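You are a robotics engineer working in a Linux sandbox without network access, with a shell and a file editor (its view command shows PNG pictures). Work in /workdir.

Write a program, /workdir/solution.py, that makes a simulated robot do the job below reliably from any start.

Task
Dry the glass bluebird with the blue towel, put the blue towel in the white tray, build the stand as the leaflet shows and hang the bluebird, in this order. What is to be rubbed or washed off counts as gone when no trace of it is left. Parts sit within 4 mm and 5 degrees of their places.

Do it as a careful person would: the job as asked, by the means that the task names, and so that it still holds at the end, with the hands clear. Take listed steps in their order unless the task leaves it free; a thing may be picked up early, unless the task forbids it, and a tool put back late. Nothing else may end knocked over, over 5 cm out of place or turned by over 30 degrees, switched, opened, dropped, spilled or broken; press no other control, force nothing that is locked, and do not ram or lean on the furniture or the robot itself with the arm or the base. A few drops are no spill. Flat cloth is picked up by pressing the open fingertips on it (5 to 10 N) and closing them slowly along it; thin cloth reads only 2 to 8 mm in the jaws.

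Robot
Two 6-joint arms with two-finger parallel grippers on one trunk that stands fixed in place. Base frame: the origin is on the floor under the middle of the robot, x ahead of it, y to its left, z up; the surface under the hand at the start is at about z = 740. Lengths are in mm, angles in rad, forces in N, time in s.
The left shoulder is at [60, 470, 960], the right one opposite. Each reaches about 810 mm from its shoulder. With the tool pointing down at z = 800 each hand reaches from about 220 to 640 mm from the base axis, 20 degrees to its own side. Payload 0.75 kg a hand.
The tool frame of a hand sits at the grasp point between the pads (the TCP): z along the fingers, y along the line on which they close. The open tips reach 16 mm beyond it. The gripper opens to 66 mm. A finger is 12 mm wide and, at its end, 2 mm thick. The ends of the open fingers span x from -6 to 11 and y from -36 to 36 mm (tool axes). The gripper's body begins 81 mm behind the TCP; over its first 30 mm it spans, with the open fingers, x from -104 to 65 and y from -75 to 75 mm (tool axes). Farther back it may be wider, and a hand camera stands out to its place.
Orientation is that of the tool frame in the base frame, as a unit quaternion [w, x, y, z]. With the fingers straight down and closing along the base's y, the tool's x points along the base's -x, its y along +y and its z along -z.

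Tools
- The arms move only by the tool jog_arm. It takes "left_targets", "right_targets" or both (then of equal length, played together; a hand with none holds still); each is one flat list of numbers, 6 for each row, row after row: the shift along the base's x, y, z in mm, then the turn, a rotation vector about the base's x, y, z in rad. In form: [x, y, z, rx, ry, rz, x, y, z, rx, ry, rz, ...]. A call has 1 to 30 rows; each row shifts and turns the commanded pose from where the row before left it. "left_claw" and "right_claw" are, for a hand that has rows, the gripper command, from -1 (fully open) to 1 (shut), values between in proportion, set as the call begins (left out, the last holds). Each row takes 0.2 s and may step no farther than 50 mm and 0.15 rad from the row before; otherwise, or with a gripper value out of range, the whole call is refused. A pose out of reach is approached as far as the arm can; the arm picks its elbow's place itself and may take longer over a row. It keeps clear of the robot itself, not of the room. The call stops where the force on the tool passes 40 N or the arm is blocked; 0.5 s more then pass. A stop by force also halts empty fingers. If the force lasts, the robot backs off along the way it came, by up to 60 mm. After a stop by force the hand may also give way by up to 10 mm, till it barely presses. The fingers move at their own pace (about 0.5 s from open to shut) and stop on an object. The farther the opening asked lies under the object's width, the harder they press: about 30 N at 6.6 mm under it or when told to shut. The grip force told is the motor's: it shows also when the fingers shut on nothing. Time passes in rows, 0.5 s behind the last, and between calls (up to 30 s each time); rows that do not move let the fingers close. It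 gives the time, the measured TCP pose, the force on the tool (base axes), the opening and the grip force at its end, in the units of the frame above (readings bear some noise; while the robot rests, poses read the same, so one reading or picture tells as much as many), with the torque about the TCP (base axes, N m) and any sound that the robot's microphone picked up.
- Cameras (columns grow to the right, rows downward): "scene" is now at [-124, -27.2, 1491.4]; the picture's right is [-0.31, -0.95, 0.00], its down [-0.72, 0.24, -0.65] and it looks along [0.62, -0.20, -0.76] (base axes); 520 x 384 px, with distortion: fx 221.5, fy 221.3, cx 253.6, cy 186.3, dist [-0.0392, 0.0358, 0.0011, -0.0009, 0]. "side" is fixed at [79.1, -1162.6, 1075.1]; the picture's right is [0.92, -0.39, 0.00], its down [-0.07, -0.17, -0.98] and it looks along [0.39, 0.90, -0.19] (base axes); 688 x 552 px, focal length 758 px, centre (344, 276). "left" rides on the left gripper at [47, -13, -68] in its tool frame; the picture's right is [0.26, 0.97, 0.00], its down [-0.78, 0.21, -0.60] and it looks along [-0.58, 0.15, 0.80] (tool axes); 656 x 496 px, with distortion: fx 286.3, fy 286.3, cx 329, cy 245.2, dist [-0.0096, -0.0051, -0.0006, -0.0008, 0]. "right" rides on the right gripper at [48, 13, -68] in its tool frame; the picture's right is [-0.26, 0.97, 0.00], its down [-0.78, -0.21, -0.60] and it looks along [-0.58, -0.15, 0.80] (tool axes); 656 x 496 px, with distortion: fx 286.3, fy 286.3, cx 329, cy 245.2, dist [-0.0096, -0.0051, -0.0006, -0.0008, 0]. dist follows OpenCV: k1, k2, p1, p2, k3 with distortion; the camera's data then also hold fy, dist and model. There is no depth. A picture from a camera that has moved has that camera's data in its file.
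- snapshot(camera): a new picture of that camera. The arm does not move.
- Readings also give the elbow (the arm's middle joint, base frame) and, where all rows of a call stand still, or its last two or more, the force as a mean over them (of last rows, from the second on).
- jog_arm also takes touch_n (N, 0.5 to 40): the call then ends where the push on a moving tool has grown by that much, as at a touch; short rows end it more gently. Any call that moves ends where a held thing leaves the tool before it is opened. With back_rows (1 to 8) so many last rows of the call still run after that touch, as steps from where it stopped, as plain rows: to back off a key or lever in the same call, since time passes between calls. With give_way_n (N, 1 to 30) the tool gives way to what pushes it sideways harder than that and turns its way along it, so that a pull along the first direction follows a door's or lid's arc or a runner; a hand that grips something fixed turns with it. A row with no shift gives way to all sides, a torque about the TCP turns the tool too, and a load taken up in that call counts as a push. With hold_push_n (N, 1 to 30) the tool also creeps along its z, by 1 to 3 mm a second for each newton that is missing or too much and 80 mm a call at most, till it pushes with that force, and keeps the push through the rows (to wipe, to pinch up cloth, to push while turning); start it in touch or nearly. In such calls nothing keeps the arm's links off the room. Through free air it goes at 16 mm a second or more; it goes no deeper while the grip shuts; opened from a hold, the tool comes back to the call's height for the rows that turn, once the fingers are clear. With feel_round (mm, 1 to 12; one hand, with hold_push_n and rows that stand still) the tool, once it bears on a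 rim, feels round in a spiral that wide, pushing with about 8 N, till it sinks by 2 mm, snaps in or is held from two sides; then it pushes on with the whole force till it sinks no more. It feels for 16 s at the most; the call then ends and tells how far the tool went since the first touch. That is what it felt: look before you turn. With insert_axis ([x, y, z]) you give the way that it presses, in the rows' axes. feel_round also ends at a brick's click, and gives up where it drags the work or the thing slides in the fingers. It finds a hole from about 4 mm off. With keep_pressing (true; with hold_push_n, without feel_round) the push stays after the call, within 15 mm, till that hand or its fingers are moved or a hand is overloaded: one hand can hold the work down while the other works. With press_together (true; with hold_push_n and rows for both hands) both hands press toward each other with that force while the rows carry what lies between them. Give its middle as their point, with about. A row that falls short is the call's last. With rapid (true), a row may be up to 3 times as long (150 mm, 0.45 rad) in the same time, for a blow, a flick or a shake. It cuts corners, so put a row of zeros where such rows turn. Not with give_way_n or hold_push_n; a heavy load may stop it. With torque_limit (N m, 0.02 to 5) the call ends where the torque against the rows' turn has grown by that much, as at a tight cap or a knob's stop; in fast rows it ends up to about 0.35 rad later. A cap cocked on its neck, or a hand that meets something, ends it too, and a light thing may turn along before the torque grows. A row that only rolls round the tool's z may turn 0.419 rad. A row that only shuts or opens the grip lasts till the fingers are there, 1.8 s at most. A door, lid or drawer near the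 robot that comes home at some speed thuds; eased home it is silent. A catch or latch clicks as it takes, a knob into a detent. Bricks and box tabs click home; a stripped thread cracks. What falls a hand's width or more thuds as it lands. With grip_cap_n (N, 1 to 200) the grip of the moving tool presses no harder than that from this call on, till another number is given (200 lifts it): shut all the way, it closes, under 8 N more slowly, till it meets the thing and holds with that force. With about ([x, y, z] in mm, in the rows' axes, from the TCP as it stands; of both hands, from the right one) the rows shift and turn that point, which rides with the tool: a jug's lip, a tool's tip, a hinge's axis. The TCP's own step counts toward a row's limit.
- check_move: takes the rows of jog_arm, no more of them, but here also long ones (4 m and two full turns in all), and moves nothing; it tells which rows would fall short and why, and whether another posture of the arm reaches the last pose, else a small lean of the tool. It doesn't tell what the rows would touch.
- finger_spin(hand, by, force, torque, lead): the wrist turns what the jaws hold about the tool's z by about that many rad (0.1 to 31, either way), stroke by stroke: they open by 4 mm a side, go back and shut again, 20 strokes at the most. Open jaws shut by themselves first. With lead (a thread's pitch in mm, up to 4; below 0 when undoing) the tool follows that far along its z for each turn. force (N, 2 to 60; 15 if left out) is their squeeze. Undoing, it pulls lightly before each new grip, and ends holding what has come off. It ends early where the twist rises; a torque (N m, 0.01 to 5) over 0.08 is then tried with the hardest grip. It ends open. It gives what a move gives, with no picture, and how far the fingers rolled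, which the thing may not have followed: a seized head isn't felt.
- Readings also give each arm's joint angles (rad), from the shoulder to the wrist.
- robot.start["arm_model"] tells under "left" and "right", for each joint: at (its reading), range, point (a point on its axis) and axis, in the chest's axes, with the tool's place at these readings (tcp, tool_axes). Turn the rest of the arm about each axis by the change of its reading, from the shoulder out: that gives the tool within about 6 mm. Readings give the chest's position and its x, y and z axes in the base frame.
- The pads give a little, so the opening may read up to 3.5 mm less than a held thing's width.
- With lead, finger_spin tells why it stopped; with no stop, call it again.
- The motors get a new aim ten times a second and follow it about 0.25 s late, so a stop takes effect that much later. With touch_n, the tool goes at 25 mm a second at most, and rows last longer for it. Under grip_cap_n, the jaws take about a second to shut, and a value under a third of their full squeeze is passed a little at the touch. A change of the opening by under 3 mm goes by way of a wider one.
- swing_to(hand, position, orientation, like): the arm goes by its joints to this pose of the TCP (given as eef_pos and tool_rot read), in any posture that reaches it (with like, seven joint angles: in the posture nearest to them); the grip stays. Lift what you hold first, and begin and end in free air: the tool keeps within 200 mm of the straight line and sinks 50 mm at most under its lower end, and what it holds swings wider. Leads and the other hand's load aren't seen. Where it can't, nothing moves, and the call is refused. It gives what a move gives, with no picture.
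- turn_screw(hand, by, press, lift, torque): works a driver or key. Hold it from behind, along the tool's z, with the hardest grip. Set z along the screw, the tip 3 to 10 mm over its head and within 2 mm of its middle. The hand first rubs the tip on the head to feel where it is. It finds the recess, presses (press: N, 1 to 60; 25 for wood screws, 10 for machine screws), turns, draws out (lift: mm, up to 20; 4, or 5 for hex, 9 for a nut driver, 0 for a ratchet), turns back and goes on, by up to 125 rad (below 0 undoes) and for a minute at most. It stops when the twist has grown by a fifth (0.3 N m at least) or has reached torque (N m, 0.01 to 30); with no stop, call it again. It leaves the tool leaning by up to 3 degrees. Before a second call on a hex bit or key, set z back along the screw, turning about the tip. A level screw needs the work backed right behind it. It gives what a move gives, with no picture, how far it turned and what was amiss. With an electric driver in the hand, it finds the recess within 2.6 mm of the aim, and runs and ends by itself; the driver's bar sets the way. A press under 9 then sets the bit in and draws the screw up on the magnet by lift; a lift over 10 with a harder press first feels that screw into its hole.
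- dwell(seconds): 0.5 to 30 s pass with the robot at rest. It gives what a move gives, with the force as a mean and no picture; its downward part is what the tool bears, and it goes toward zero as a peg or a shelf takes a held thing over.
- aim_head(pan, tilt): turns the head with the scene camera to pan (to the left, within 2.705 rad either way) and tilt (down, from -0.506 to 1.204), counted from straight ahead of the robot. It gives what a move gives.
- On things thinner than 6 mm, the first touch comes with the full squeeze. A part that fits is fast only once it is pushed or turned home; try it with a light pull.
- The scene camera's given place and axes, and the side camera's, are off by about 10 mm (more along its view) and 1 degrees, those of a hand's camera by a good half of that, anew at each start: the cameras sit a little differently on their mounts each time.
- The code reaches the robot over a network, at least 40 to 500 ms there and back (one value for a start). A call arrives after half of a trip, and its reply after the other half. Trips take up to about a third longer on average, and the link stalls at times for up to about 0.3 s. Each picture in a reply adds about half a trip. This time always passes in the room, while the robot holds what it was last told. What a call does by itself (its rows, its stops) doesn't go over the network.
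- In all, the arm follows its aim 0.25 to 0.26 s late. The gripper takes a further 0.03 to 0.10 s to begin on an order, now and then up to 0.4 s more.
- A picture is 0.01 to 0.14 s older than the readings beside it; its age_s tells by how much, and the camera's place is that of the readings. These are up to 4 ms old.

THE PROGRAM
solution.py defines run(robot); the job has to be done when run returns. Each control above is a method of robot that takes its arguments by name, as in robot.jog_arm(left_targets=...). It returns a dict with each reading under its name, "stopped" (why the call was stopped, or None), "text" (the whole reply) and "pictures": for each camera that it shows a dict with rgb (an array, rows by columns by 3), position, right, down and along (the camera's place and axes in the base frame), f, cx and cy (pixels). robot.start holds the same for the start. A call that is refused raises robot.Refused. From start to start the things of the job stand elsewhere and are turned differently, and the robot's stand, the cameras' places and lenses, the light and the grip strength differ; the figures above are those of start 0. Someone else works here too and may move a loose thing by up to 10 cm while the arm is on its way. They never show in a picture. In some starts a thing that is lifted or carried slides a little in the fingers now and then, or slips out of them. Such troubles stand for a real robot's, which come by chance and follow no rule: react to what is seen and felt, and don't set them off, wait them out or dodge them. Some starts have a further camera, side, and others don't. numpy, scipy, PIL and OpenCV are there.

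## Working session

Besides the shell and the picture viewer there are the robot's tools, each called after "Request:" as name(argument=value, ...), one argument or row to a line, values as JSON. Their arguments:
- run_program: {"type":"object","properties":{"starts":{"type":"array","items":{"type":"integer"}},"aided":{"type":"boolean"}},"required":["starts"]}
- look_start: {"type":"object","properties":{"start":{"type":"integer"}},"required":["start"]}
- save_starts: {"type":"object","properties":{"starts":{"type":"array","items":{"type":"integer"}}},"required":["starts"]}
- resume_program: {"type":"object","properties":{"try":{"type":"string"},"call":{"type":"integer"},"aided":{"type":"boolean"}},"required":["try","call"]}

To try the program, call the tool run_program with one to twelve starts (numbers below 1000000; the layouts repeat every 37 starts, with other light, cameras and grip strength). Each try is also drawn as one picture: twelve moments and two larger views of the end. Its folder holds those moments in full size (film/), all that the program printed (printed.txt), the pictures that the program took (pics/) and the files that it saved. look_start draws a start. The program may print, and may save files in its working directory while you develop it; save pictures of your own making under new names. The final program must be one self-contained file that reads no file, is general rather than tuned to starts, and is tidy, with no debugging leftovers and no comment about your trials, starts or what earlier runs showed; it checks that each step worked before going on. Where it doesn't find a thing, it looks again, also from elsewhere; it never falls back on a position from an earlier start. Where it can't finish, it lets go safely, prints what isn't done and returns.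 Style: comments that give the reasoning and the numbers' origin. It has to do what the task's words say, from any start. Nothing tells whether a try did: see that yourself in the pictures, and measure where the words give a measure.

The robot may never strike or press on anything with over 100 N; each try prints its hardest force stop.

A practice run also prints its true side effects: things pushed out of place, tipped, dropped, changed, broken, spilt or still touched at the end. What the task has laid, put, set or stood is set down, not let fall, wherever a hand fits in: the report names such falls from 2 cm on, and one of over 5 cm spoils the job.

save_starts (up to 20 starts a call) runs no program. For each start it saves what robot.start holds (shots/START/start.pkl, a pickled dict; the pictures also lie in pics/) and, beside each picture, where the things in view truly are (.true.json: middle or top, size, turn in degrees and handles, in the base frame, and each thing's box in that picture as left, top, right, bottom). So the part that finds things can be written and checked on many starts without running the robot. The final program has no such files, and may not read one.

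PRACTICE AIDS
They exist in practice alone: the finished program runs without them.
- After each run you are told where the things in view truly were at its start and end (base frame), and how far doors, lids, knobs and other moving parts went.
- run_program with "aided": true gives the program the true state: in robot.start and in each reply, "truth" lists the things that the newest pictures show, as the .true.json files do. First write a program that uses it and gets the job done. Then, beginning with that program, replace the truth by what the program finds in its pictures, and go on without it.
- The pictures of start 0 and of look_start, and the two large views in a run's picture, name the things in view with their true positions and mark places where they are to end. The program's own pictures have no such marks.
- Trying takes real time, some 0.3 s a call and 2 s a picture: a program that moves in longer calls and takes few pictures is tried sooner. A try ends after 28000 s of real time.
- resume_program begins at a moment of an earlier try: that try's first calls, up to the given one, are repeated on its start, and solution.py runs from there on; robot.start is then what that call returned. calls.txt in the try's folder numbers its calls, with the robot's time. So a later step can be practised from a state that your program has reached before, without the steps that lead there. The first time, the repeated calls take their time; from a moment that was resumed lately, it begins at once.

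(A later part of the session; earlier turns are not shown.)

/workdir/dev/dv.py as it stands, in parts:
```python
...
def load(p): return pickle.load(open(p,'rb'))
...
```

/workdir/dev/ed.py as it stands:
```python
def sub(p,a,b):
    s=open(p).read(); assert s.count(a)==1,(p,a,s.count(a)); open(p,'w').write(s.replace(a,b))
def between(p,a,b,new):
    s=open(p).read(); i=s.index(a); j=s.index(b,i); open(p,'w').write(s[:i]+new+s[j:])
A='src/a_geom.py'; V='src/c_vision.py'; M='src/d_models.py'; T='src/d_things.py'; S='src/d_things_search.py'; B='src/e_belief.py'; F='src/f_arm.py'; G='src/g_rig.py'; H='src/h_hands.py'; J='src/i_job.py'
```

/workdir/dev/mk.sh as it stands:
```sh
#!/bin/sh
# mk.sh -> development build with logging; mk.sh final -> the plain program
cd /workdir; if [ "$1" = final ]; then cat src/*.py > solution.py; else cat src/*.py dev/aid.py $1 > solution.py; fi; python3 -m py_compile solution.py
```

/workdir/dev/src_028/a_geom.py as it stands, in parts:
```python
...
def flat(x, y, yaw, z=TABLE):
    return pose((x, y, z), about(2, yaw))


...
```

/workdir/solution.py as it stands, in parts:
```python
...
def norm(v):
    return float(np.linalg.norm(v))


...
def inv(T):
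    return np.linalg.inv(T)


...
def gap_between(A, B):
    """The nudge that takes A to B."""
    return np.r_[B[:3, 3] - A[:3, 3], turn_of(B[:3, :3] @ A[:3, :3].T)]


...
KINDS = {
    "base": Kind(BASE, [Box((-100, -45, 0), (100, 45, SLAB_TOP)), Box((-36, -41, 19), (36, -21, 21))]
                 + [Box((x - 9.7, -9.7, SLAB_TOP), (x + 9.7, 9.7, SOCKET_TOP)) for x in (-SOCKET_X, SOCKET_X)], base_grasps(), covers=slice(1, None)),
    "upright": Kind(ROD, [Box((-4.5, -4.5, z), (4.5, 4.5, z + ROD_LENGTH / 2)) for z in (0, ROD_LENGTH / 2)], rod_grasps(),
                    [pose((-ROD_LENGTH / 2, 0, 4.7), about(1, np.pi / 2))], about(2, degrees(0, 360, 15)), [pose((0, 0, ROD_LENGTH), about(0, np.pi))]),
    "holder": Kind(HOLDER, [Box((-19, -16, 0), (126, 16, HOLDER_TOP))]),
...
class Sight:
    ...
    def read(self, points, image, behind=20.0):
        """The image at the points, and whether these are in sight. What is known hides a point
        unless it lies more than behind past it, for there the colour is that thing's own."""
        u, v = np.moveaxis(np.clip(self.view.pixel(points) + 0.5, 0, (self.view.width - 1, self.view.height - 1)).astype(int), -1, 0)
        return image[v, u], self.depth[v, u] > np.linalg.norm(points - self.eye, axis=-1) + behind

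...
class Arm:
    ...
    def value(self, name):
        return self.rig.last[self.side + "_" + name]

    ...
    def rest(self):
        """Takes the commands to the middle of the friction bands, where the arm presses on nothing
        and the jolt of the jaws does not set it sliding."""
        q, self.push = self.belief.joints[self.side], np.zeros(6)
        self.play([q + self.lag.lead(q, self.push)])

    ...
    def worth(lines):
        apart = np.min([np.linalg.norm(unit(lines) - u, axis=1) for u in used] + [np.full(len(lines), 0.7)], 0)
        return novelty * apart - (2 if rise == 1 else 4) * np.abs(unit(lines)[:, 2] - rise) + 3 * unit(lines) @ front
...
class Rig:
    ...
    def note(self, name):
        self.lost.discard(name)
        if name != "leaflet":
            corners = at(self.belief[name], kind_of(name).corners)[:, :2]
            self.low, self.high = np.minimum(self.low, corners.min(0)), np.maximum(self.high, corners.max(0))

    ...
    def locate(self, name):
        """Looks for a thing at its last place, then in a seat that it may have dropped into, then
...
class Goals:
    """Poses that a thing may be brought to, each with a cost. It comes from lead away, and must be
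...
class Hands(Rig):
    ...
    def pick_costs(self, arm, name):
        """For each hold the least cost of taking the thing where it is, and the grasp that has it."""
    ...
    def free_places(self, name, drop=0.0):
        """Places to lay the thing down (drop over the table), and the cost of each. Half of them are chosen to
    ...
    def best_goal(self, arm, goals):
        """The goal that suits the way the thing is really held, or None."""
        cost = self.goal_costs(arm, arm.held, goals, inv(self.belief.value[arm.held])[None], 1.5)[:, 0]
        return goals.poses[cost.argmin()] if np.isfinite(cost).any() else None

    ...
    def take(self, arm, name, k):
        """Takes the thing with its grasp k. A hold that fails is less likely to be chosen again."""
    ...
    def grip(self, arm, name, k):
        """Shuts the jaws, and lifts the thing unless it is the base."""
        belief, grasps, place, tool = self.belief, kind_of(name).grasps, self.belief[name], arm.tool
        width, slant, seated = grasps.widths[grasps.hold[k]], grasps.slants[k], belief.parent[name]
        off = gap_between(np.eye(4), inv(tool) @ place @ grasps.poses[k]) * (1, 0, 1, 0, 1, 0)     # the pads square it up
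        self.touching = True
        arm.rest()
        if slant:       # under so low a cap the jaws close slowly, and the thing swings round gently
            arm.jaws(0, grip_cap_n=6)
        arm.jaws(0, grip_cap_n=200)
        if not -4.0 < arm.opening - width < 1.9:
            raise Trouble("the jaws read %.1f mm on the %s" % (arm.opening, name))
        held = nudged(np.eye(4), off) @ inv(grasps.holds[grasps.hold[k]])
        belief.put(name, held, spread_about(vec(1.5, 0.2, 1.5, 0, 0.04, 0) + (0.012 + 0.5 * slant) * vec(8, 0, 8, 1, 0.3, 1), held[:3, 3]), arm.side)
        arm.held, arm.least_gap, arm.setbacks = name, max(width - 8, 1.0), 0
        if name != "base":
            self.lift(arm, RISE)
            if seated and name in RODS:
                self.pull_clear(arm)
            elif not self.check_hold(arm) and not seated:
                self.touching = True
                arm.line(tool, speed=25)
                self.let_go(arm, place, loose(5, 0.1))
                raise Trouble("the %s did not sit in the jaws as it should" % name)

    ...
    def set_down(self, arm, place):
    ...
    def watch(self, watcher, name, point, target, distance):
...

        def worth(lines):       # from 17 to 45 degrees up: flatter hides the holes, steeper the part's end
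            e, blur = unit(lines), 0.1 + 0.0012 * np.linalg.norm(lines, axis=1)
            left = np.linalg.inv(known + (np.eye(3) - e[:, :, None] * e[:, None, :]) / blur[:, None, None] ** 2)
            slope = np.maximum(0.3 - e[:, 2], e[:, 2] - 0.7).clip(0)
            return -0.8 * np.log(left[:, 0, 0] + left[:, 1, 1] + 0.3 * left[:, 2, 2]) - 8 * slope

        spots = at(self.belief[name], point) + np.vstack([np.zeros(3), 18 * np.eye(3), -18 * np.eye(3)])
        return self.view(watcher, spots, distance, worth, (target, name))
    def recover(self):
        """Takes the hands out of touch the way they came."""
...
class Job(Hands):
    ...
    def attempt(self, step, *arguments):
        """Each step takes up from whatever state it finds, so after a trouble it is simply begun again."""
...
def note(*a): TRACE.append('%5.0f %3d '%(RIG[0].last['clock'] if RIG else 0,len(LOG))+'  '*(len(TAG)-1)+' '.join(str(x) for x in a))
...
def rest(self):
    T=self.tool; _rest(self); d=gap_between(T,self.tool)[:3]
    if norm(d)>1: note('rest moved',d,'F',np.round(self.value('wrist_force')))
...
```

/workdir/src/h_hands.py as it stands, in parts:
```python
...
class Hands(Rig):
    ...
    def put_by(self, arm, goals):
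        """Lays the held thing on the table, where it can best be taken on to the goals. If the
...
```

```bash
cd /workdir && RAW=1 python3 dev/show.py 029_start286 3 0.8 89 90 91 94 98 99 2>&1 | tail -3; cat dev/show.py | head -30
```

```text
exec(open('/workdir/dev/dv.py').read())
import sys
# usage: show.py RUN cols scale [tags or index ranges a:b]  (draws the fits)
L=load('/workdir/runs/%s/log.pkl'%sys.argv[1]); want=sys.argv[4:]
def pick(k,l):
    for w in want:
        if w==l['name'] or w==str(k): return True
        if ':' in w:
            a,b=w.split(':'); 
            if k in range(len(L))[int(a) if a else None:int(b) if b else None]: return True
    return not want
ims=[]
for k,l in enumerate(L):
    if not pick(k,l): continue
    v,b=relog(l); im=np.clip(v.rgb[...,::-1]*135,0,255).astype(np.uint8).copy(); txt='%d %s %s'%(k,l['name'],l['side'][0])
    for j,f in enumerate(l.get('fits',[])):
        if not os.environ.get('RAW'): draw(v,f['camera'],[(kind_of(n).edges,T) for n,T in zip(f['names'],f['poses'])],im=im,col=(0,255,0) if f['share']>.62 else (0,0,255))
        cv2.putText(im,'%s %.2f/%d/%.0f'%(f['names'][0],f['share'],f['count'],f['surprise']),(5,485-22*j),0,.7,(0,255,255),2)
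    ims.append(cv2.putText(im,txt,(5,20),0,.7,(0,0,255),2))
mont(ims,int(sys.argv[2]),sc=float(sys.argv[3]))
```

View /workdir/dev/m.png

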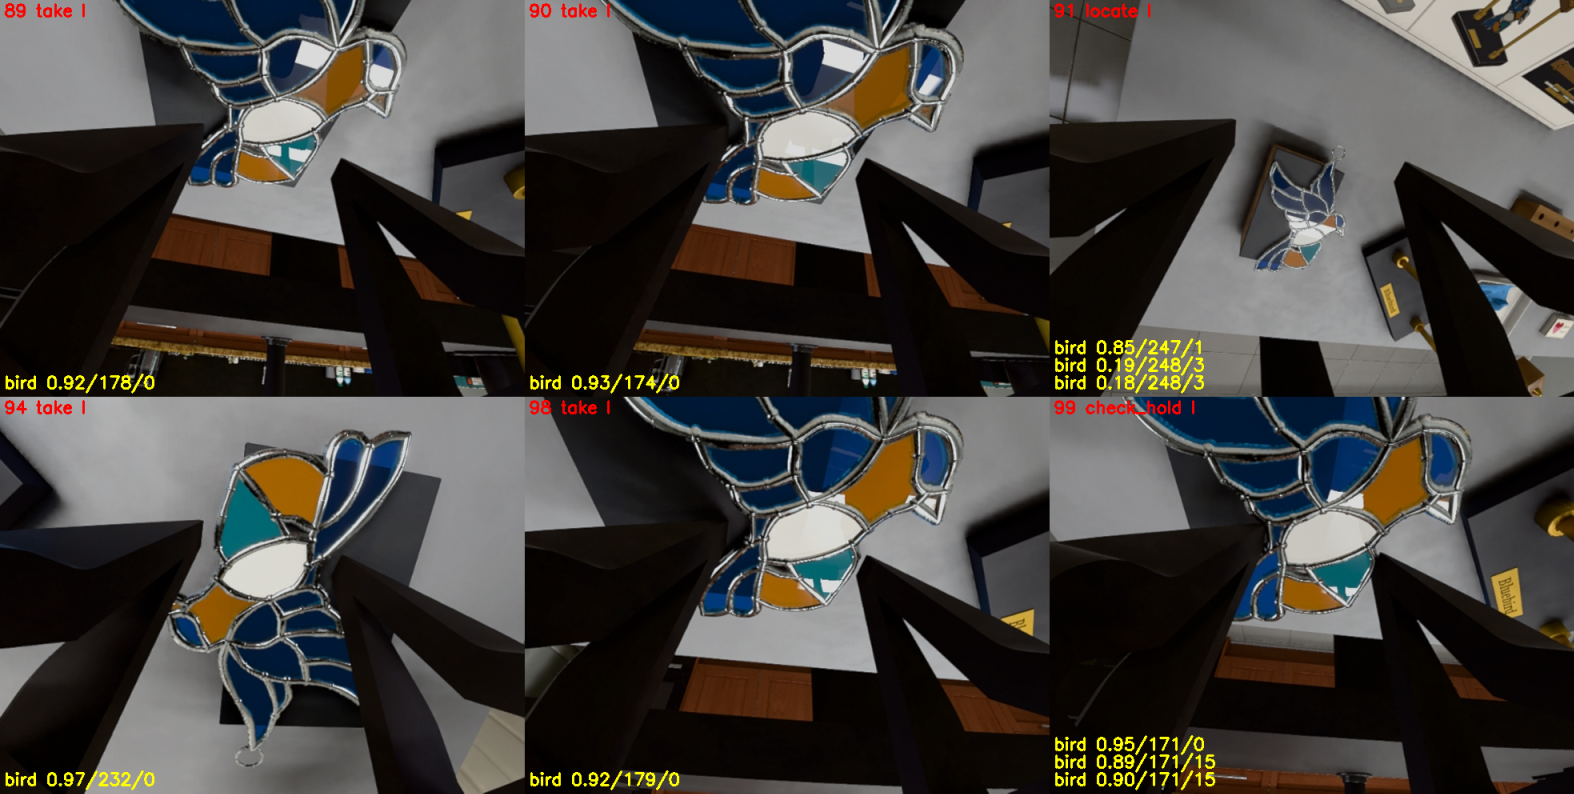

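```bash
cd /workdir && cat > /tmp/c.py <<'EOF'
import pickle,sys
import numpy as np
np.set_printoptions(precision=1,suppress=True,linewidth=200)
for run,t0,t1 in (('029_start286',705,718),('029_start286',733,742),('029_start286',760,772)):
    C=pickle.load(open('runs/%s/calls.pkl'%run,'rb'))
    print(run)
    for c in C:
        r=c['reply']
        if t0<=r['clock']<=t1:
            print(r['clock'],c['tag'],{k:v for k,v in c['args'].items() if 'targets' not in k},'tool',c['tool']['left'][:3,3],'gap',r['left_finger_gap'],'grip',r['left_grasp_force'],'F',r['left_wrist_force'],(r['stopped'] or '')[:50])
EOF
python3 /tmp/c.py; grep -n -B12 -A3 "left the tool" runs/021_start236/trace.txt | cut -c1-170 | tail -22
```

```text
029_start286
705.1 take {} tool [467.6 204.9 820.8] gap 53.2 grip 0.1 F [2.2, -2.4, 4.3] 
706.8 take {} tool [462.4 204.5 806.9] gap 53.2 grip 0.0 F [1.2, -0.8, 1.9] 
708.0 take {} tool [461.5 203.6 805.1] gap 53.2 grip 0.0 F [6.5, -3.5, 1.2] 
709.4 take {} tool [463.5 203.5 803.6] gap 53.2 grip 0.0 F [9.5, -5.1, 4.5] 
710.6 take {} tool [460.6 205.7 803.8] gap 53.0 grip 0.1 F [11.8, -6.1, 1.2] 
711.8 take {} tool [461.7 205.6 805.3] gap 53.6 grip 0.2 F [-8.0, 5.9, 2.6] 
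712.6 take {} tool [461.8 205.5 805.4] gap 53.6 grip 0.1 F [6.7, -3.9, -0.3] 
714.0 take {'left_claw': 1.0, 'grip_cap_n': 200} tool [463.3 205.6 809. ] gap 0.0 grip 22.6 F [0.5, -0.4, -0.4] stopped in row 1 (left hand): the held thing left 
715.0 recover {'left_claw': 0.5757575757575757} tool [463.3 205.6 809. ] gap 14.0 grip 0.0 F [-0.5, -0.4, -0.3] 
717.0 recover {} tool [473.7 206.2 833.6] gap 14.0 grip 0.0 F [-11.7, 5.8, 1.3] 
029_start286
734.0 take {} tool [467.4 193.9 806.4] gap 53.9 grip 0.1 F [19.1, -12.3, -4.3] 
735.0 take {} tool [466.  193.7 801.2] gap 54.0 grip 0.4 F [15.9, -9.5, 1.4] 
736.4 take {} tool [465.4 193.9 801.4] gap 54.0 grip 0.7 F [-13.7, 9.6, 3.1] 
737.2 take {} tool [464.9 193.9 801.6] gap 53.9 grip 0.1 F [-4.5, 3.5, -1.1] 
738.6 take {'left_claw': 1.0, 'grip_cap_n': 200} tool [466.2 193.7 806.4] gap 0.0 grip 22.4 F [-4.0, 2.4, -0.7] stopped in row 1 (left hand): the held thing left 
739.6 recover {'left_claw': 0.5757575757575757} tool [466.5 194.  806.4] gap 13.9 grip 0.1 F [-3.0, 2.0, -0.1] 
741.8 recover {} tool [477.9 195.2 830.4] gap 13.9 grip 0.1 F [-10.3, 6.3, 0.8] 
029_start286
760.8 take {} tool [454.7 183.6 809. ] gap 53.9 grip 0.0 F [2.4, -1.3, 4.3] 
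762.2 take {} tool [452.9 184.5 802.7] gap 53.9 grip 0.6 F [3.9, -2.1, 7.7] 
763.6 take {} tool [453.1 182.8 803.1] gap 53.9 grip 0.2 F [-12.0, 7.6, 2.3] 
764.8 take {} tool [453.2 182.8 802.8] gap 53.9 grip 0.1 F [10.5, -7.5, -3.7] 
765.8 take {} tool [453.8 183.1 802.9] gap 53.9 grip 0.1 F [-3.6, 1.5, -1.8] 
766.6 take {} tool [453.8 183.1 803. ] gap 53.9 grip 0.1 F [3.1, -2.3, -0.3] 
768.1 take {'left_claw': 1.0, 'grip_cap_n': 200} tool [453.8 183.2 803.1] gap 44.5 grip 28.5 F [-2.0, 0.6, -0.2] 
769.7 take {} tool [452.9 183.9 807.4] gap 44.1 grip 28.6 F [2.1, -2.2, -7.9] 
771.7 take {} tool [453.5 182.7 845.2] gap 44.1 grip 28.8 F [9.3, -6.7, -5.0] 
307-  617  83       fit bar 0.64/94/1 d1.2/0.2
308-  617  83       fit hook 0.82/61/2 d0.7/1.8
309-  617  83     seated hook -> True 23s
310-  617  83 mount bird
311-  617  83   locate bird
312-  626  84     fit bird 1.00/242/1 d0.1/0.0
313-  626  84   choose bird <3.32,L,14> at [ 14.8 -23.1  16.2] way [ 0.  -0.3 -0.9] close [-1.  0.  0.] slant 0.00
314-  626  84   take L bird 14
315-  630  85     fit bird 1.00/233/1 d0.0/0.0
316-  632  86     fit bird 1.00/229/1 d0.0/0.0
317-  635  87     fit bird 0.98/228/0 d0.0/0.0
318-  637  87     REPLY clock: 637.3 left_eef_pos: [418.3, 104.7, 803.1] left_tool_rot: [-0.159, -0.01, 0.987, 0.02] left_wrist_force: [-6.8, 5.7, -0.3] left_mean force: 
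319:  637  87     TROUBLE the left arm was stopped: stopped in row 1 (left hand): the held thing left the tool; the commanded pose is now the measured one
320-  637  87 recover
321-  641  87   line miss [ 0.4 -0.1 -2.1] F [-14.  12.   0.] gap 13.7
322-  645  87 mount bird
```

```bash
cd /workdir && cat > /tmp/e2.py <<'EOF'
exec(open('dev/ed.py').read())
sub(H,'''        width, slant, seated = grasps.widths[grasps.hold[k]], grasps.slants[k], belief.parent[name]
        off = gap_between(np.eye(4), inv(tool) @ place @ grasps.poses[k]) * (1, 0, 1, 0, 1, 0)     # the pads square it up
        self.touching = True
        arm.rest()
''','''        width, slant, seated = grasps.widths[grasps.hold[k]], grasps.slants[k], belief.parent[name]
        self.touching = True
        if name == "bird" and grasps.hold_costs[grasps.hold[k]] > 1 and PRESS[0]:      # leaning fingertips ride over its 5 mm rim unless they are right down
            arm.press(2)
            tool = arm.tool
        else:
            arm.rest()
        off = gap_between(np.eye(4), inv(tool) @ place @ grasps.poses[k]) * (1, 0, 1, 0, 1, 0)     # the pads square it up
''')
sub(H,'''        def worth(lines):       # from 17 to 45 degrees up: flatter hides the holes, steeper the part's end
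''','''        def worth(lines):       # from 17 to 45 degrees up: flatter hides the holes, steeper the part's end
''')
sub(H,'''            slope = np.maximum(0.3 - e[:, 2], e[:, 2] - 0.7).clip(0)
''','''            slope = np.maximum(0.3 - e[:, 2], e[:, 2] - 0.7).clip(0)
            if name == "bird":      # edge on, it shows no panes
                slope += (0.35 - np.abs(e @ self.belief[name][:3, 2])).clip(0)
''')
EOF
python3 /tmp/e2.py; cat > dev/birdtest.py <<'EOF'

PRESS=[True]
def body(robot):
    job=Job(robot); job.attempt(job.survey); res=[]
    def trial(h,press):
        PRESS[0]=press; job.failed['bird'][:]=0
        job.locate('bird')
        opts=[(job.pick_costs(a,'bird'),a) for a in job.arms]
        opts=[(c[j],a,g[j],j) for (c,g),a in opts for j in (h,h+1)]
        c,arm,k,j=min(opts,key=lambda o:o[0]+0.8*((o[3]+len(res)//2)%2))
        if not np.isfinite(c): return
        try:
            job.take(arm,'bird',k); T=arm.tool; d=gap_between(inv(KINDS['bird'].grasps.holds[j]),job.belief.value['bird'])
            res.append('%d%s ok(%.0f,%.0f)'%(j,'P' if press else '-',norm(d[:3]),57*norm(d[3:])))
            note('RESULT',res[-1])
            return arm
        except Trouble as t:
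            res.append('%d%s FAIL'%(j,'P' if press else '-')); note('RESULT',res[-1],t); job.recover()
    try:
        home=job.belief['bird']
        for h in (12,14,10,28):
            for press in (False,True):
                arm=trial(h,press)
                if arm: job.set_down(arm,home)
        arm=trial(18,False)
        if arm:
            place=job.best_goal(arm,Goals(*job.free_places('bird'))); job.set_down(arm,place)
            for h in (50,54,98,142,186):
                for press in (False,True):
                    arm=trial(h,press)
                    if arm: job.set_down(arm,job.taken_from['bird'])
    finally: print(' '.join(res))
_run=body
EOF
sh dev/mk.sh dev/birdtest.py; python3 - <<'EOF'
exec(open('/workdir/solution.py').read())
g=KINDS['bird'].grasps
for j in (10,12,14,18,22,28,50,54,98,102,142,186,230): print(j,g.holds[j][:3,3],g.holds[j][:3,2],g.widths[j],g.hold_costs[j])
EOF
```

```text
10 [ 14.8 -33.5  17. ] [ 0.  0. -1.] 43.5 0.0
12 [ 14.8 -35.2  16.8] [ 0.   0.2 -1. ] 43.5 0.3573033770714581
14 [ 14.8 -36.9  16.2] [ 0.   0.3 -0.9] 43.5 1.0801476578869664
18 [ 14.8 -40.5  13.6] [ 0.   0.6 -0.8] 43.5 3.6224589307501343
22 [ 14.8 -17.6  -6.7] [ 0.  -0.8  0.6] 43.5 5.441925922797794
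28 [ 14.8 -23.1 -11.2] [ 0.  -0.3  0.9] 43.5 1.0801476578869664
50 [-28.6  11.8  18.6] [-0.3  0.  -0.9] 30.5 4.080147657886966
54 [-32.5  11.8  17. ] [ 0.  0. -1.] 30.5 3.0
98 [ 11.4 -49.1  17. ] [ 0.  0. -1.] 48.30113870293329 4.0
102 [  9.8 -52.2  16.2] [ 0.2  0.3 -0.9] 48.30113870293329 5.080147657886966
142 [ 2.1 34.6 17. ] [ 0.  0. -1.] 26.196373794859472 4.0
186 [-44.9  17.4  17. ] [ 0.  0. -1.] 27.892651361962706 4.0
230 [-11.4 -72.   17. ] [ 0.  0. -1.] 28.160255680657446 4.0
```

```bash
cd /workdir && sed -i 's/for h in (12,14,10,28):/for h in (6,4,14,6):/; s/arm=trial(18,False)/arm=trial(8,False)/' dev/birdtest.py && sh dev/mk.sh dev/birdtest.py
```

```text
(no output)
```

Request:
run_program(
  starts=[286,236,289,192],
)

```text
start 286: the program ran to its end; ended at 349 s after 251 calls; force stops 0; side effects: bb bird is still touched; picture: runs/030_start286/film.png
truly, at the start (base frame, mm): blue towel middle [383.0, 50.0, 748.0], its own corners [[316.0, 131.0, 746.0], [316.0, -32.0, 750.0], [455.0, -20.0, 748.0], [455.0, 121.0, 755.0]], 83% lying open; glass bluebird middle [491.0, 220.0, 787.0], turned -90.0 degrees; dish top [380.0, -246.0, 744.0], turned -86.0 degrees; slate stand base middle [571.0, 39.0, 757.0], turned -68.0 degrees; brass upright middle [595.0, -180.0, 847.0], turned -90.0 degrees; brass upright middle [595.0, -230.0, 847.0], turned -90.0 degrees; oak cross bar middle [732.0, -371.0, 748.0], turned -95.0 degrees; brass hook middle [503.0, -320.0, 746.0], turned -36.0 degrees; mailer left outer wall middle [440.0, -764.0, 741.0], turned to -0.0 degrees (shut 90.0, open 0.0); mailer left wall top middle [440.0, -723.0, 741.0], turned to 0.0 degrees (shut 90.0, open 0.0); mailer left front ear middle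 [345.0, -778.0, 741.0], turned to -0.0 degrees (shut 90.0, open 0.0); mailer left inner wall middle [440.0, -683.0, 741.0], turned to 0.0 degrees (shut 90.0, open 0.0); mailer left back ear middle [535.0, -778.0, 741.0], turned to 0.0 degrees (shut 90.0, open 0.0); mailer middle [440.0, -900.0, 741.0], turned -90.0 degrees; mailer front wall middle [344.0, -900.0, 741.0], turned to -0.0 degrees (shut 90.0, open 0.0); mailer back wall middle [537.0, -900.0, 741.0], turned to -0.0 degrees (shut 90.0, open 0.0)
truly, at the end (base frame, mm): blue towel middle [383.0, 50.0, 748.0], its own corners [[316.0, 131.0, 746.0], [316.0, -32.0, 750.0], [455.0, -20.0, 748.0], [455.0, 121.0, 755.0]], 83% lying open; glass bluebird middle [489.0, 222.0, 829.0], turned -89.0 degrees; dish top [380.0, -246.0, 744.0], turned -86.0 degrees; slate stand base middle [571.0, 39.0, 757.0], turned -68.0 degrees; brass upright middle [595.0, -180.0, 847.0], turned -90.0 degrees; brass upright middle [595.0, -230.0, 847.0], turned -90.0 degrees; oak cross bar middle [732.0, -371.0, 748.0], turned -95.0 degrees; brass hook middle [503.0, -320.0, 746.0], turned -36.0 degrees; white tray middle [380.0, -246.0, 752.0], turned -86.0 degrees; buffer middle [560.0, -555.0, 748.0], turned -90.0 degrees; wax pot middle [470.0, -555.0, 748.0], turned -90.0 degrees; heart case middle [375.0, -555.0, 748.0], turned -90.0 degrees; bluebird stand leaflet middle [812.0, 69.0, 873.0], turned -87.0 degrees; mailer left inner wall middle [440.0, -683.0, 741.0], turned to 0.0 degrees (shut 90.0, open 0.0)
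truly, parts that move: mailer left outer wall turns from 90 (shut) to 0 (open) degrees: -0 at the start, -0 to -0 on the way, -0 at the end; mailer left wall top turns from 90 (shut) to 0 (open) degrees: 0 at the start, 0 to 0 on the way, 0 at the end; mailer left front ear turns from 90 (shut) to 0 (open) degrees: -0 at the start, -0 to -0 on the way, -0 at the end; mailer left inner wall turns from 90 (shut) to 0 (open) degrees: 0 at the start, 0 to 0 on the way, 0 at the end; mailer left back ear turns from 90 (shut) to 0 (open) degrees: 0 at the start, 0 to 0 on the way, 0 at the end; mailer front wall turns from 90 (shut) to 0 (open) degrees: -0 at the start, -0 to -0 on the way, -0 at the end; mailer back wall turns from 90 (shut) to 0 (open) degrees: -0 at the start, -0 to -0 on the way, -0 at the end
6- ok(3,1) 6P ok(3,2) 5- FAIL 4P ok(0,2) 14- ok(1,2) 14P ok(1,1) 7- FAIL 7P ok(5,8) 8- ok(2,2)
Traceback (most recent call last):
  File "solution.py", line 2842, in run
    try: _run(robot)
         ~~~~^^^^^^^
  File "solution.py", line 2893, in body
    place=job.best_goal(arm,Goals(*job.free_places('bird'))); job.set_down(arm,place)
                                                              ~~~~~~~~~~~~^^^^^^^^^^^
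  File "solution.py", line 2815, in g
    try: r=f(self,*a,**k)
           ~^^^^^^^^^^^^^
  File "solution.py", line 2274, in set_down
    self.go(arm, self.tool_for(arm, shifted(place, (70 if name == "towel" else RISE) * EZ)), 35 if name == "towel" else 18)
                                    ~~~~~~~^^^^^^^^^^^^^^^^^^^^^^^^^^^^^^^^^^^^^^^^^^^^^^^
  File "solution.py", line 83, in shifted
    return pose(T[..., :3, 3] + d, T[..., :3, :3])
                ~^^^^^^^^^^^^
TypeError: 'NoneType' object is not subscriptable
clock 349.1 looks 65

start 236: the program ran to its end; ended at 330 s after 214 calls; force stops 0; side effects: bb bird is still touched; picture: runs/030_start236/film.png
truly, at the start (base frame, mm): blue towel middle [333.0, -50.0, 748.0], its own corners [[266.0, 31.0, 746.0], [266.0, -132.0, 750.0], [405.0, -121.0, 748.0], [405.0, 21.0, 755.0]], 83% lying open; glass bluebird middle [441.0, 120.0, 787.0], turned -90.0 degrees; dish top [345.0, -330.0, 744.0], turned -93.0 degrees; slate stand base middle [528.0, -53.0, 757.0], turned -68.0 degrees; brass upright middle [545.0, -280.0, 847.0], turned -90.0 degrees; brass upright middle [545.0, -330.0, 847.0], turned -90.0 degrees; oak cross bar middle [496.0, -368.0, 748.0], turned -90.0 degrees; brass hook middle [550.0, -242.0, 746.0], turned -98.0 degrees; heart case middle [325.0, -655.0, 748.0], turned -90.0 degrees; mailer left inner wall middle [390.0, -783.0, 741.0], turned to 0.0 degrees (shut 90.0, open 0.0); mailer left wall top middle [390.0, -823.0, 741.0], turned to 0.0 degrees (shut 90.0, open 0.0); mailer left front ear middle [294.0, -879.0, 741.0], turned to -0.0 degrees (shut 90.0, open 0.0); mailer left outer wall middle [390.0, -864.0, 741.0], turned to -0.0 degrees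 (shut 90.0, open 0.0); wax pot middle [420.0, -655.0, 748.0], turned -90.0 degrees; mailer left back ear middle [485.0, -879.0, 741.0], turned to 0.0 degrees (shut 90.0, open 0.0); buffer middle [510.0, -655.0, 748.0], turned -90.0 degrees
truly, at the end (base frame, mm): blue towel middle [333.0, -50.0, 748.0], its own corners [[266.0, 31.0, 746.0], [266.0, -132.0, 750.0], [405.0, -121.0, 748.0], [405.0, 21.0, 755.0]], 83% lying open; glass bluebird middle [440.0, 122.0, 830.0], turned -88.0 degrees; dish top [345.0, -330.0, 744.0], turned -93.0 degrees; slate stand base middle [528.0, -53.0, 757.0], turned -68.0 degrees; brass upright middle [545.0, -280.0, 847.0], turned -90.0 degrees; brass upright middle [545.0, -330.0, 847.0], turned -90.0 degrees; oak cross bar middle [496.0, -368.0, 748.0], turned -90.0 degrees; brass hook middle [550.0, -242.0, 746.0], turned -98.0 degrees; heart case middle [325.0, -655.0, 748.0], turned -90.0 degrees; wax pot middle [420.0, -655.0, 748.0], turned -90.0 degrees; white tray middle [345.0, -330.0, 752.0], turned -93.0 degrees; buffer middle [510.0, -655.0, 748.0], turned -90.0 degrees; bluebird stand leaflet middle [770.0, -80.0, 873.0], turned -96.0 degrees; mailer left inner wall middle [390.0, -783.0, 741.0], turned to 0.0 degrees (shut 90.0, open 0.0); mailer left wall top middle [390.0, -823.0, 741.0], turned to 0.0 degrees (shut 90.0, open 0.0); mailer left front ear middle [294.0, -879.0, 741.0], turned to -0.0 degrees (shut 90.0, open 0.0)
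truly, parts that move: mailer left inner wall turns from 90 (shut) to 0 (open) degrees: 0 at the start, 0 to 0 on the way, 0 at the end; mailer left wall top turns from 90 (shut) to 0 (open) degrees: 0 at the start, 0 to 0 on the way, 0 at the end; mailer left front ear turns from 90 (shut) to 0 (open) degrees: -0 at the start, -0 to -0 on the way, -0 at the end; mailer left outer wall turns from 90 (shut) to 0 (open) degrees: -0 at the start, -0 to -0 on the way, -0 at the end; mailer left back ear turns from 90 (shut) to 0 (open) degrees: 0 at the start, 0 to 0 on the way, 0 at the end; light switch rocker turns from -7 (shut) to 7 (open) degrees: 7 at the start, 7 to 7 on the way, 7 at the end
6- ok(3,2) 6P ok(2,2) 15- ok(1,2) 15P ok(2,2) 6- ok(2,2) 6P ok(2,3) 9- ok(2,2)
Traceback (most recent call last):
  File "solution.py", line 2842, in run
    try: _run(robot)
         ~~~~^^^^^^^
  File "solution.py", line 2893, in body
    place=job.best_goal(arm,Goals(*job.free_places('bird'))); job.set_down(arm,place)
                                                              ~~~~~~~~~~~~^^^^^^^^^^^
  File "solution.py", line 2815, in g
    try: r=f(self,*a,**k)
           ~^^^^^^^^^^^^^
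  File "solution.py", line 2274, in set_down
    self.go(arm, self.tool_for(arm, shifted(place, (70 if name == "towel" else RISE) * EZ)), 35 if name == "towel" else 18)
                                    ~~~~~~~^^^^^^^^^^^^^^^^^^^^^^^^^^^^^^^^^^^^^^^^^^^^^^^
  File "solution.py", line 83, in shifted
    return pose(T[..., :3, 3] + d, T[..., :3, :3])
                ~^^^^^^^^^^^^
TypeError: 'NoneType' object is not subscriptable
clock 330.1 looks 58

start 289: the program ran to its end; ended at 409 s after 247 calls; force stops 0; side effects: bb bird is still touched; picture: runs/030_start289/film.png
truly, at the start (base frame, mm): blue towel middle [333.0, 0.0, 748.0], its own corners [[266.0, 81.0, 746.0], [266.0, -82.0, 750.0], [405.0, -71.0, 748.0], [405.0, 71.0, 755.0]], 83% lying open; glass bluebird middle [441.0, 170.0, 787.0], turned -90.0 degrees; dish top [394.0, -360.0, 744.0], turned 79.0 degrees; slate stand base middle [484.0, -87.0, 757.0], turned 77.0 degrees; brass upright middle [545.0, -230.0, 847.0], turned -90.0 degrees; brass upright middle [545.0, -280.0, 847.0], turned -90.0 degrees; oak cross bar middle [667.0, -319.0, 748.0], turned -41.0 degrees; brass hook middle [644.0, -328.0, 746.0], turned -156.0 degrees; white tray middle [394.0, -360.0, 752.0], turned 79.0 degrees; bluebird stand leaflet middle [716.0, 9.0, 873.0], turned -99.0 degrees; wax pot middle [420.0, -605.0, 748.0], turned -90.0 degrees; heart case middle [325.0, -605.0, 748.0], turned -90.0 degrees; buffer middle [510.0, -605.0, 748.0], turned -90.0 degrees
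truly, at the end (base frame, mm): blue towel middle [333.0, 0.0, 748.0], its own corners [[266.0, 81.0, 746.0], [266.0, -82.0, 750.0], [405.0, -71.0, 748.0], [405.0, 71.0, 755.0]], 83% lying open; glass bluebird middle [439.0, 168.0, 830.0], turned -90.0 degrees; dish top [394.0, -360.0, 744.0], turned 79.0 degrees; slate stand base middle [484.0, -87.0, 757.0], turned 77.0 degrees; brass upright middle [545.0, -230.0, 847.0], turned -90.0 degrees; brass upright middle [545.0, -280.0, 847.0], turned -90.0 degrees; oak cross bar middle [667.0, -319.0, 748.0], turned -41.0 degrees; brass hook middle [644.0, -328.0, 746.0], turned -156.0 degrees; white tray middle [394.0, -360.0, 752.0], turned 79.0 degrees; buffer middle [510.0, -605.0, 748.0], turned -90.0 degrees; bluebird stand leaflet middle [716.0, 9.0, 873.0], turned -99.0 degrees; wax pot middle [420.0, -605.0, 748.0], turned -90.0 degrees; heart case middle [325.0, -605.0, 748.0], turned -90.0 degrees
truly, parts that move: mailer left inner wall turns from 90 (shut) to 0 (open) degrees: 0 at the start, 0 to 0 on the way, 0 at the end; mailer left wall top turns from 90 (shut) to 0 (open) degrees: 0 at the start, 0 to 0 on the way, 0 at the end; mailer left front ear turns from 90 (shut) to 0 (open) degrees: -0 at the start, -0 to -0 on the way, -0 at the end; mailer left outer wall turns from 90 (shut) to 0 (open) degrees: -0 at the start, -0 to -0 on the way, -0 at the end; mailer left back ear turns from 90 (shut) to 0 (open) degrees: 0 at the start, 0 to 0 on the way, 0 at the end; mailer left lid wing turns from 90 (shut) to 0 (open) degrees: 0 at the start, 0 to 0 on the way, 0 at the end
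6- ok(3,2) 6P ok(2,3) 5- FAIL 5P FAIL 14- ok(1,2) 14P ok(1,2) 7- ok(2,2) 7P ok(2,2) 8- ok(3,1)
Traceback (most recent call last):
  File "solution.py", line 2842, in run
    try: _run(robot)
         ~~~~^^^^^^^
  File "solution.py", line 2893, in body
    place=job.best_goal(arm,Goals(*job.free_places('bird'))); job.set_down(arm,place)
                                                              ~~~~~~~~~~~~^^^^^^^^^^^
  File "solution.py", line 2815, in g
    try: r=f(self,*a,**k)
           ~^^^^^^^^^^^^^
  File "solution.py", line 2274, in set_down
    self.go(arm, self.tool_for(arm, shifted(place, (70 if name == "towel" else RISE) * EZ)), 35 if name == "towel" else 18)
                                    ~~~~~~~^^^^^^^^^^^^^^^^^^^^^^^^^^^^^^^^^^^^^^^^^^^^^^^
  File "solution.py", line 83, in shifted
    return pose(T[..., :3, 3] + d, T[..., :3, :3])
                ~^^^^^^^^^^^^
TypeError: 'NoneType' object is not subscriptable
clock 408.8 looks 66

start 192: the program ran to its end; ended at 276 s after 173 calls; force stops 0; side effects: bb bird is still touched; picture: runs/030_start192/film.png
truly, at the start (base frame, mm): blue towel middle [383.0, 0.0, 748.0], its own corners [[316.0, 81.0, 746.0], [316.0, -82.0, 750.0], [455.0, -70.0, 748.0], [455.0, 71.0, 755.0]], 83% lying open; glass bluebird middle [491.0, 170.0, 787.0], turned -90.0 degrees; dish top [387.0, -297.0, 744.0], turned -77.0 degrees; slate stand base middle [536.0, -29.0, 757.0], turned -78.0 degrees; brass upright middle [595.0, -230.0, 847.0], turned -90.0 degrees; brass upright middle [595.0, -280.0, 847.0], turned -90.0 degrees; oak cross bar middle [533.0, -296.0, 748.0], turned -79.0 degrees; brass hook middle [638.0, -356.0, 765.0], turned -95.0 degrees; mailer left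 front ear middle [345.0, -828.0, 741.0], turned to -0.0 degrees (shut 90.0, open 0.0); mailer left inner wall middle [440.0, -733.0, 741.0], turned to 0.0 degrees (shut 90.0, open 0.0); heart case middle [375.0, -605.0, 748.0], turned -90.0 degrees; mailer left wall top middle [440.0, -773.0, 741.0], turned to 0.0 degrees (shut 90.0, open 0.0); mailer left outer wall middle [440.0, -814.0, 741.0], turned to -0.0 degrees (shut 90.0, open 0.0); wax pot middle [470.0, -605.0, 748.0], turned -90.0 degrees; mailer front wall middle [344.0, -950.0, 741.0], turned to -0.0 degrees (shut 90.0, open 0.0); mailer left back ear middle [535.0, -828.0, 741.0], turned to 0.0 degrees (shut 90.0, open 0.0)
truly, at the end (base frame, mm): blue towel middle [383.0, 0.0, 748.0], its own corners [[316.0, 81.0, 746.0], [316.0, -82.0, 750.0], [455.0, -70.0, 748.0], [455.0, 71.0, 755.0]], 83% lying open; glass bluebird middle [494.0, 151.0, 828.0], turned -90.0 degrees; dish top [387.0, -297.0, 744.0], turned -77.0 degrees; slate stand base middle [536.0, -29.0, 757.0], turned -78.0 degrees; brass upright middle [595.0, -230.0, 847.0], turned -90.0 degrees; brass upright middle [595.0, -280.0, 847.0], turned -90.0 degrees; oak cross bar middle [533.0, -296.0, 748.0], turned -79.0 degrees; brass hook middle [638.0, -356.0, 765.0], turned -95.0 degrees; white tray middle [387.0, -297.0, 752.0], turned -77.0 degrees; buffer middle [560.0, -605.0, 748.0], turned -90.0 degrees; wax pot middle [470.0, -605.0, 748.0], turned -90.0 degrees; heart case middle [375.0, -605.0, 748.0], turned -90.0 degrees; bluebird stand leaflet middle [775.0, 5.0, 873.0], turned -82.0 degrees; mailer left inner wall middle [440.0, -733.0, 741.0], turned to 0.0 degrees (shut 90.0, open 0.0); mailer left wall top middle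 [440.0, -773.0, 741.0], turned to 0.0 degrees (shut 90.0, open 0.0)
truly, parts that move: mailer left front ear turns from 90 (shut) to 0 (open) degrees: -0 at the start, -0 to -0 on the way, -0 at the end; mailer left inner wall turns from 90 (shut) to 0 (open) degrees: 0 at the start, 0 to 0 on the way, 0 at the end; mailer left wall top turns from 90 (shut) to 0 (open) degrees: 0 at the start, 0 to 0 on the way, 0 at the end; mailer left outer wall turns from 90 (shut) to 0 (open) degrees: -0 at the start, -0 to -0 on the way, -0 at the end; mailer front wall turns from 90 (shut) to 0 (open) degrees: -0 at the start, -0 to -0 on the way, -0 at the end; mailer left back ear turns from 90 (shut) to 0 (open) degrees: 0 at the start, 0 to 0 on the way, 0 at the end; mailer left lid wing turns from 90 (shut) to 0 (open) degrees: 0 at the start, 0 to 0 on the way, 0 at the end
6- ok(2,3) 6P ok(2,3) 15- FAIL 15P ok(2,2) 6- FAIL 8- ok(2,3)
Traceback (most recent call last):
  File "solution.py", line 2842, in run
    try: _run(robot)
         ~~~~^^^^^^^
  File "solution.py", line 2893, in body
    place=job.best_goal(arm,Goals(*job.free_places('bird'))); job.set_down(arm,place)
                                                              ~~~~~~~~~~~~^^^^^^^^^^^
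  File "solution.py", line 2815, in g
    try: r=f(self,*a,**k)
           ~^^^^^^^^^^^^^
  File "solution.py", line 2274, in set_down
    self.go(arm, self.tool_for(arm, shifted(place, (70 if name == "towel" else RISE) * EZ)), 35 if name == "towel" else 18)
                                    ~~~~~~~^^^^^^^^^^^^^^^^^^^^^^^^^^^^^^^^^^^^^^^^^^^^^^^
  File "solution.py", line 83, in shifted
    return pose(T[..., :3, 3] + d, T[..., :3, :3])
                ~^^^^^^^^^^^^
TypeError: 'NoneType' object is not subscriptable
clock 275.2 looks 50
```

```bash
cd /workdir && python3 - <<'EOF'
exec(open('dev/ed.py').read())
sub('dev/birdtest.py','for h in (6,4,14,6):','for h in ():')
sub('dev/birdtest.py',"place=job.best_goal(arm,Goals(*job.free_places('bird'))); job.set_down(arm,place)","job.put_by(arm,Goals([flat(420,0,0)]))")
sub('dev/birdtest.py',"for h in (50,54,98,142,186):","for h in (10,54,98,142,186,52,230):")
EOF
sh dev/mk.sh dev/birdtest.py; cat dev/birdtest.py | tail -18
```

```text
            return arm
        except Trouble as t:
            res.append('%d%s FAIL'%(j,'P' if press else '-')); note('RESULT',res[-1],t); job.recover()
    try:
        home=job.belief['bird']
        for h in ():
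            for press in (False,True):
                arm=trial(h,press)
                if arm: job.set_down(arm,home)
        arm=trial(8,False)
        if arm:
            job.put_by(arm,Goals([flat(420,0,0)]))
            for h in (10,54,98,142,186,52,230):
                for press in (False,True):
                    arm=trial(h,press)
                    if arm: job.set_down(arm,job.taken_from['bird'])
    finally: print(' '.join(res))
_run=body
```

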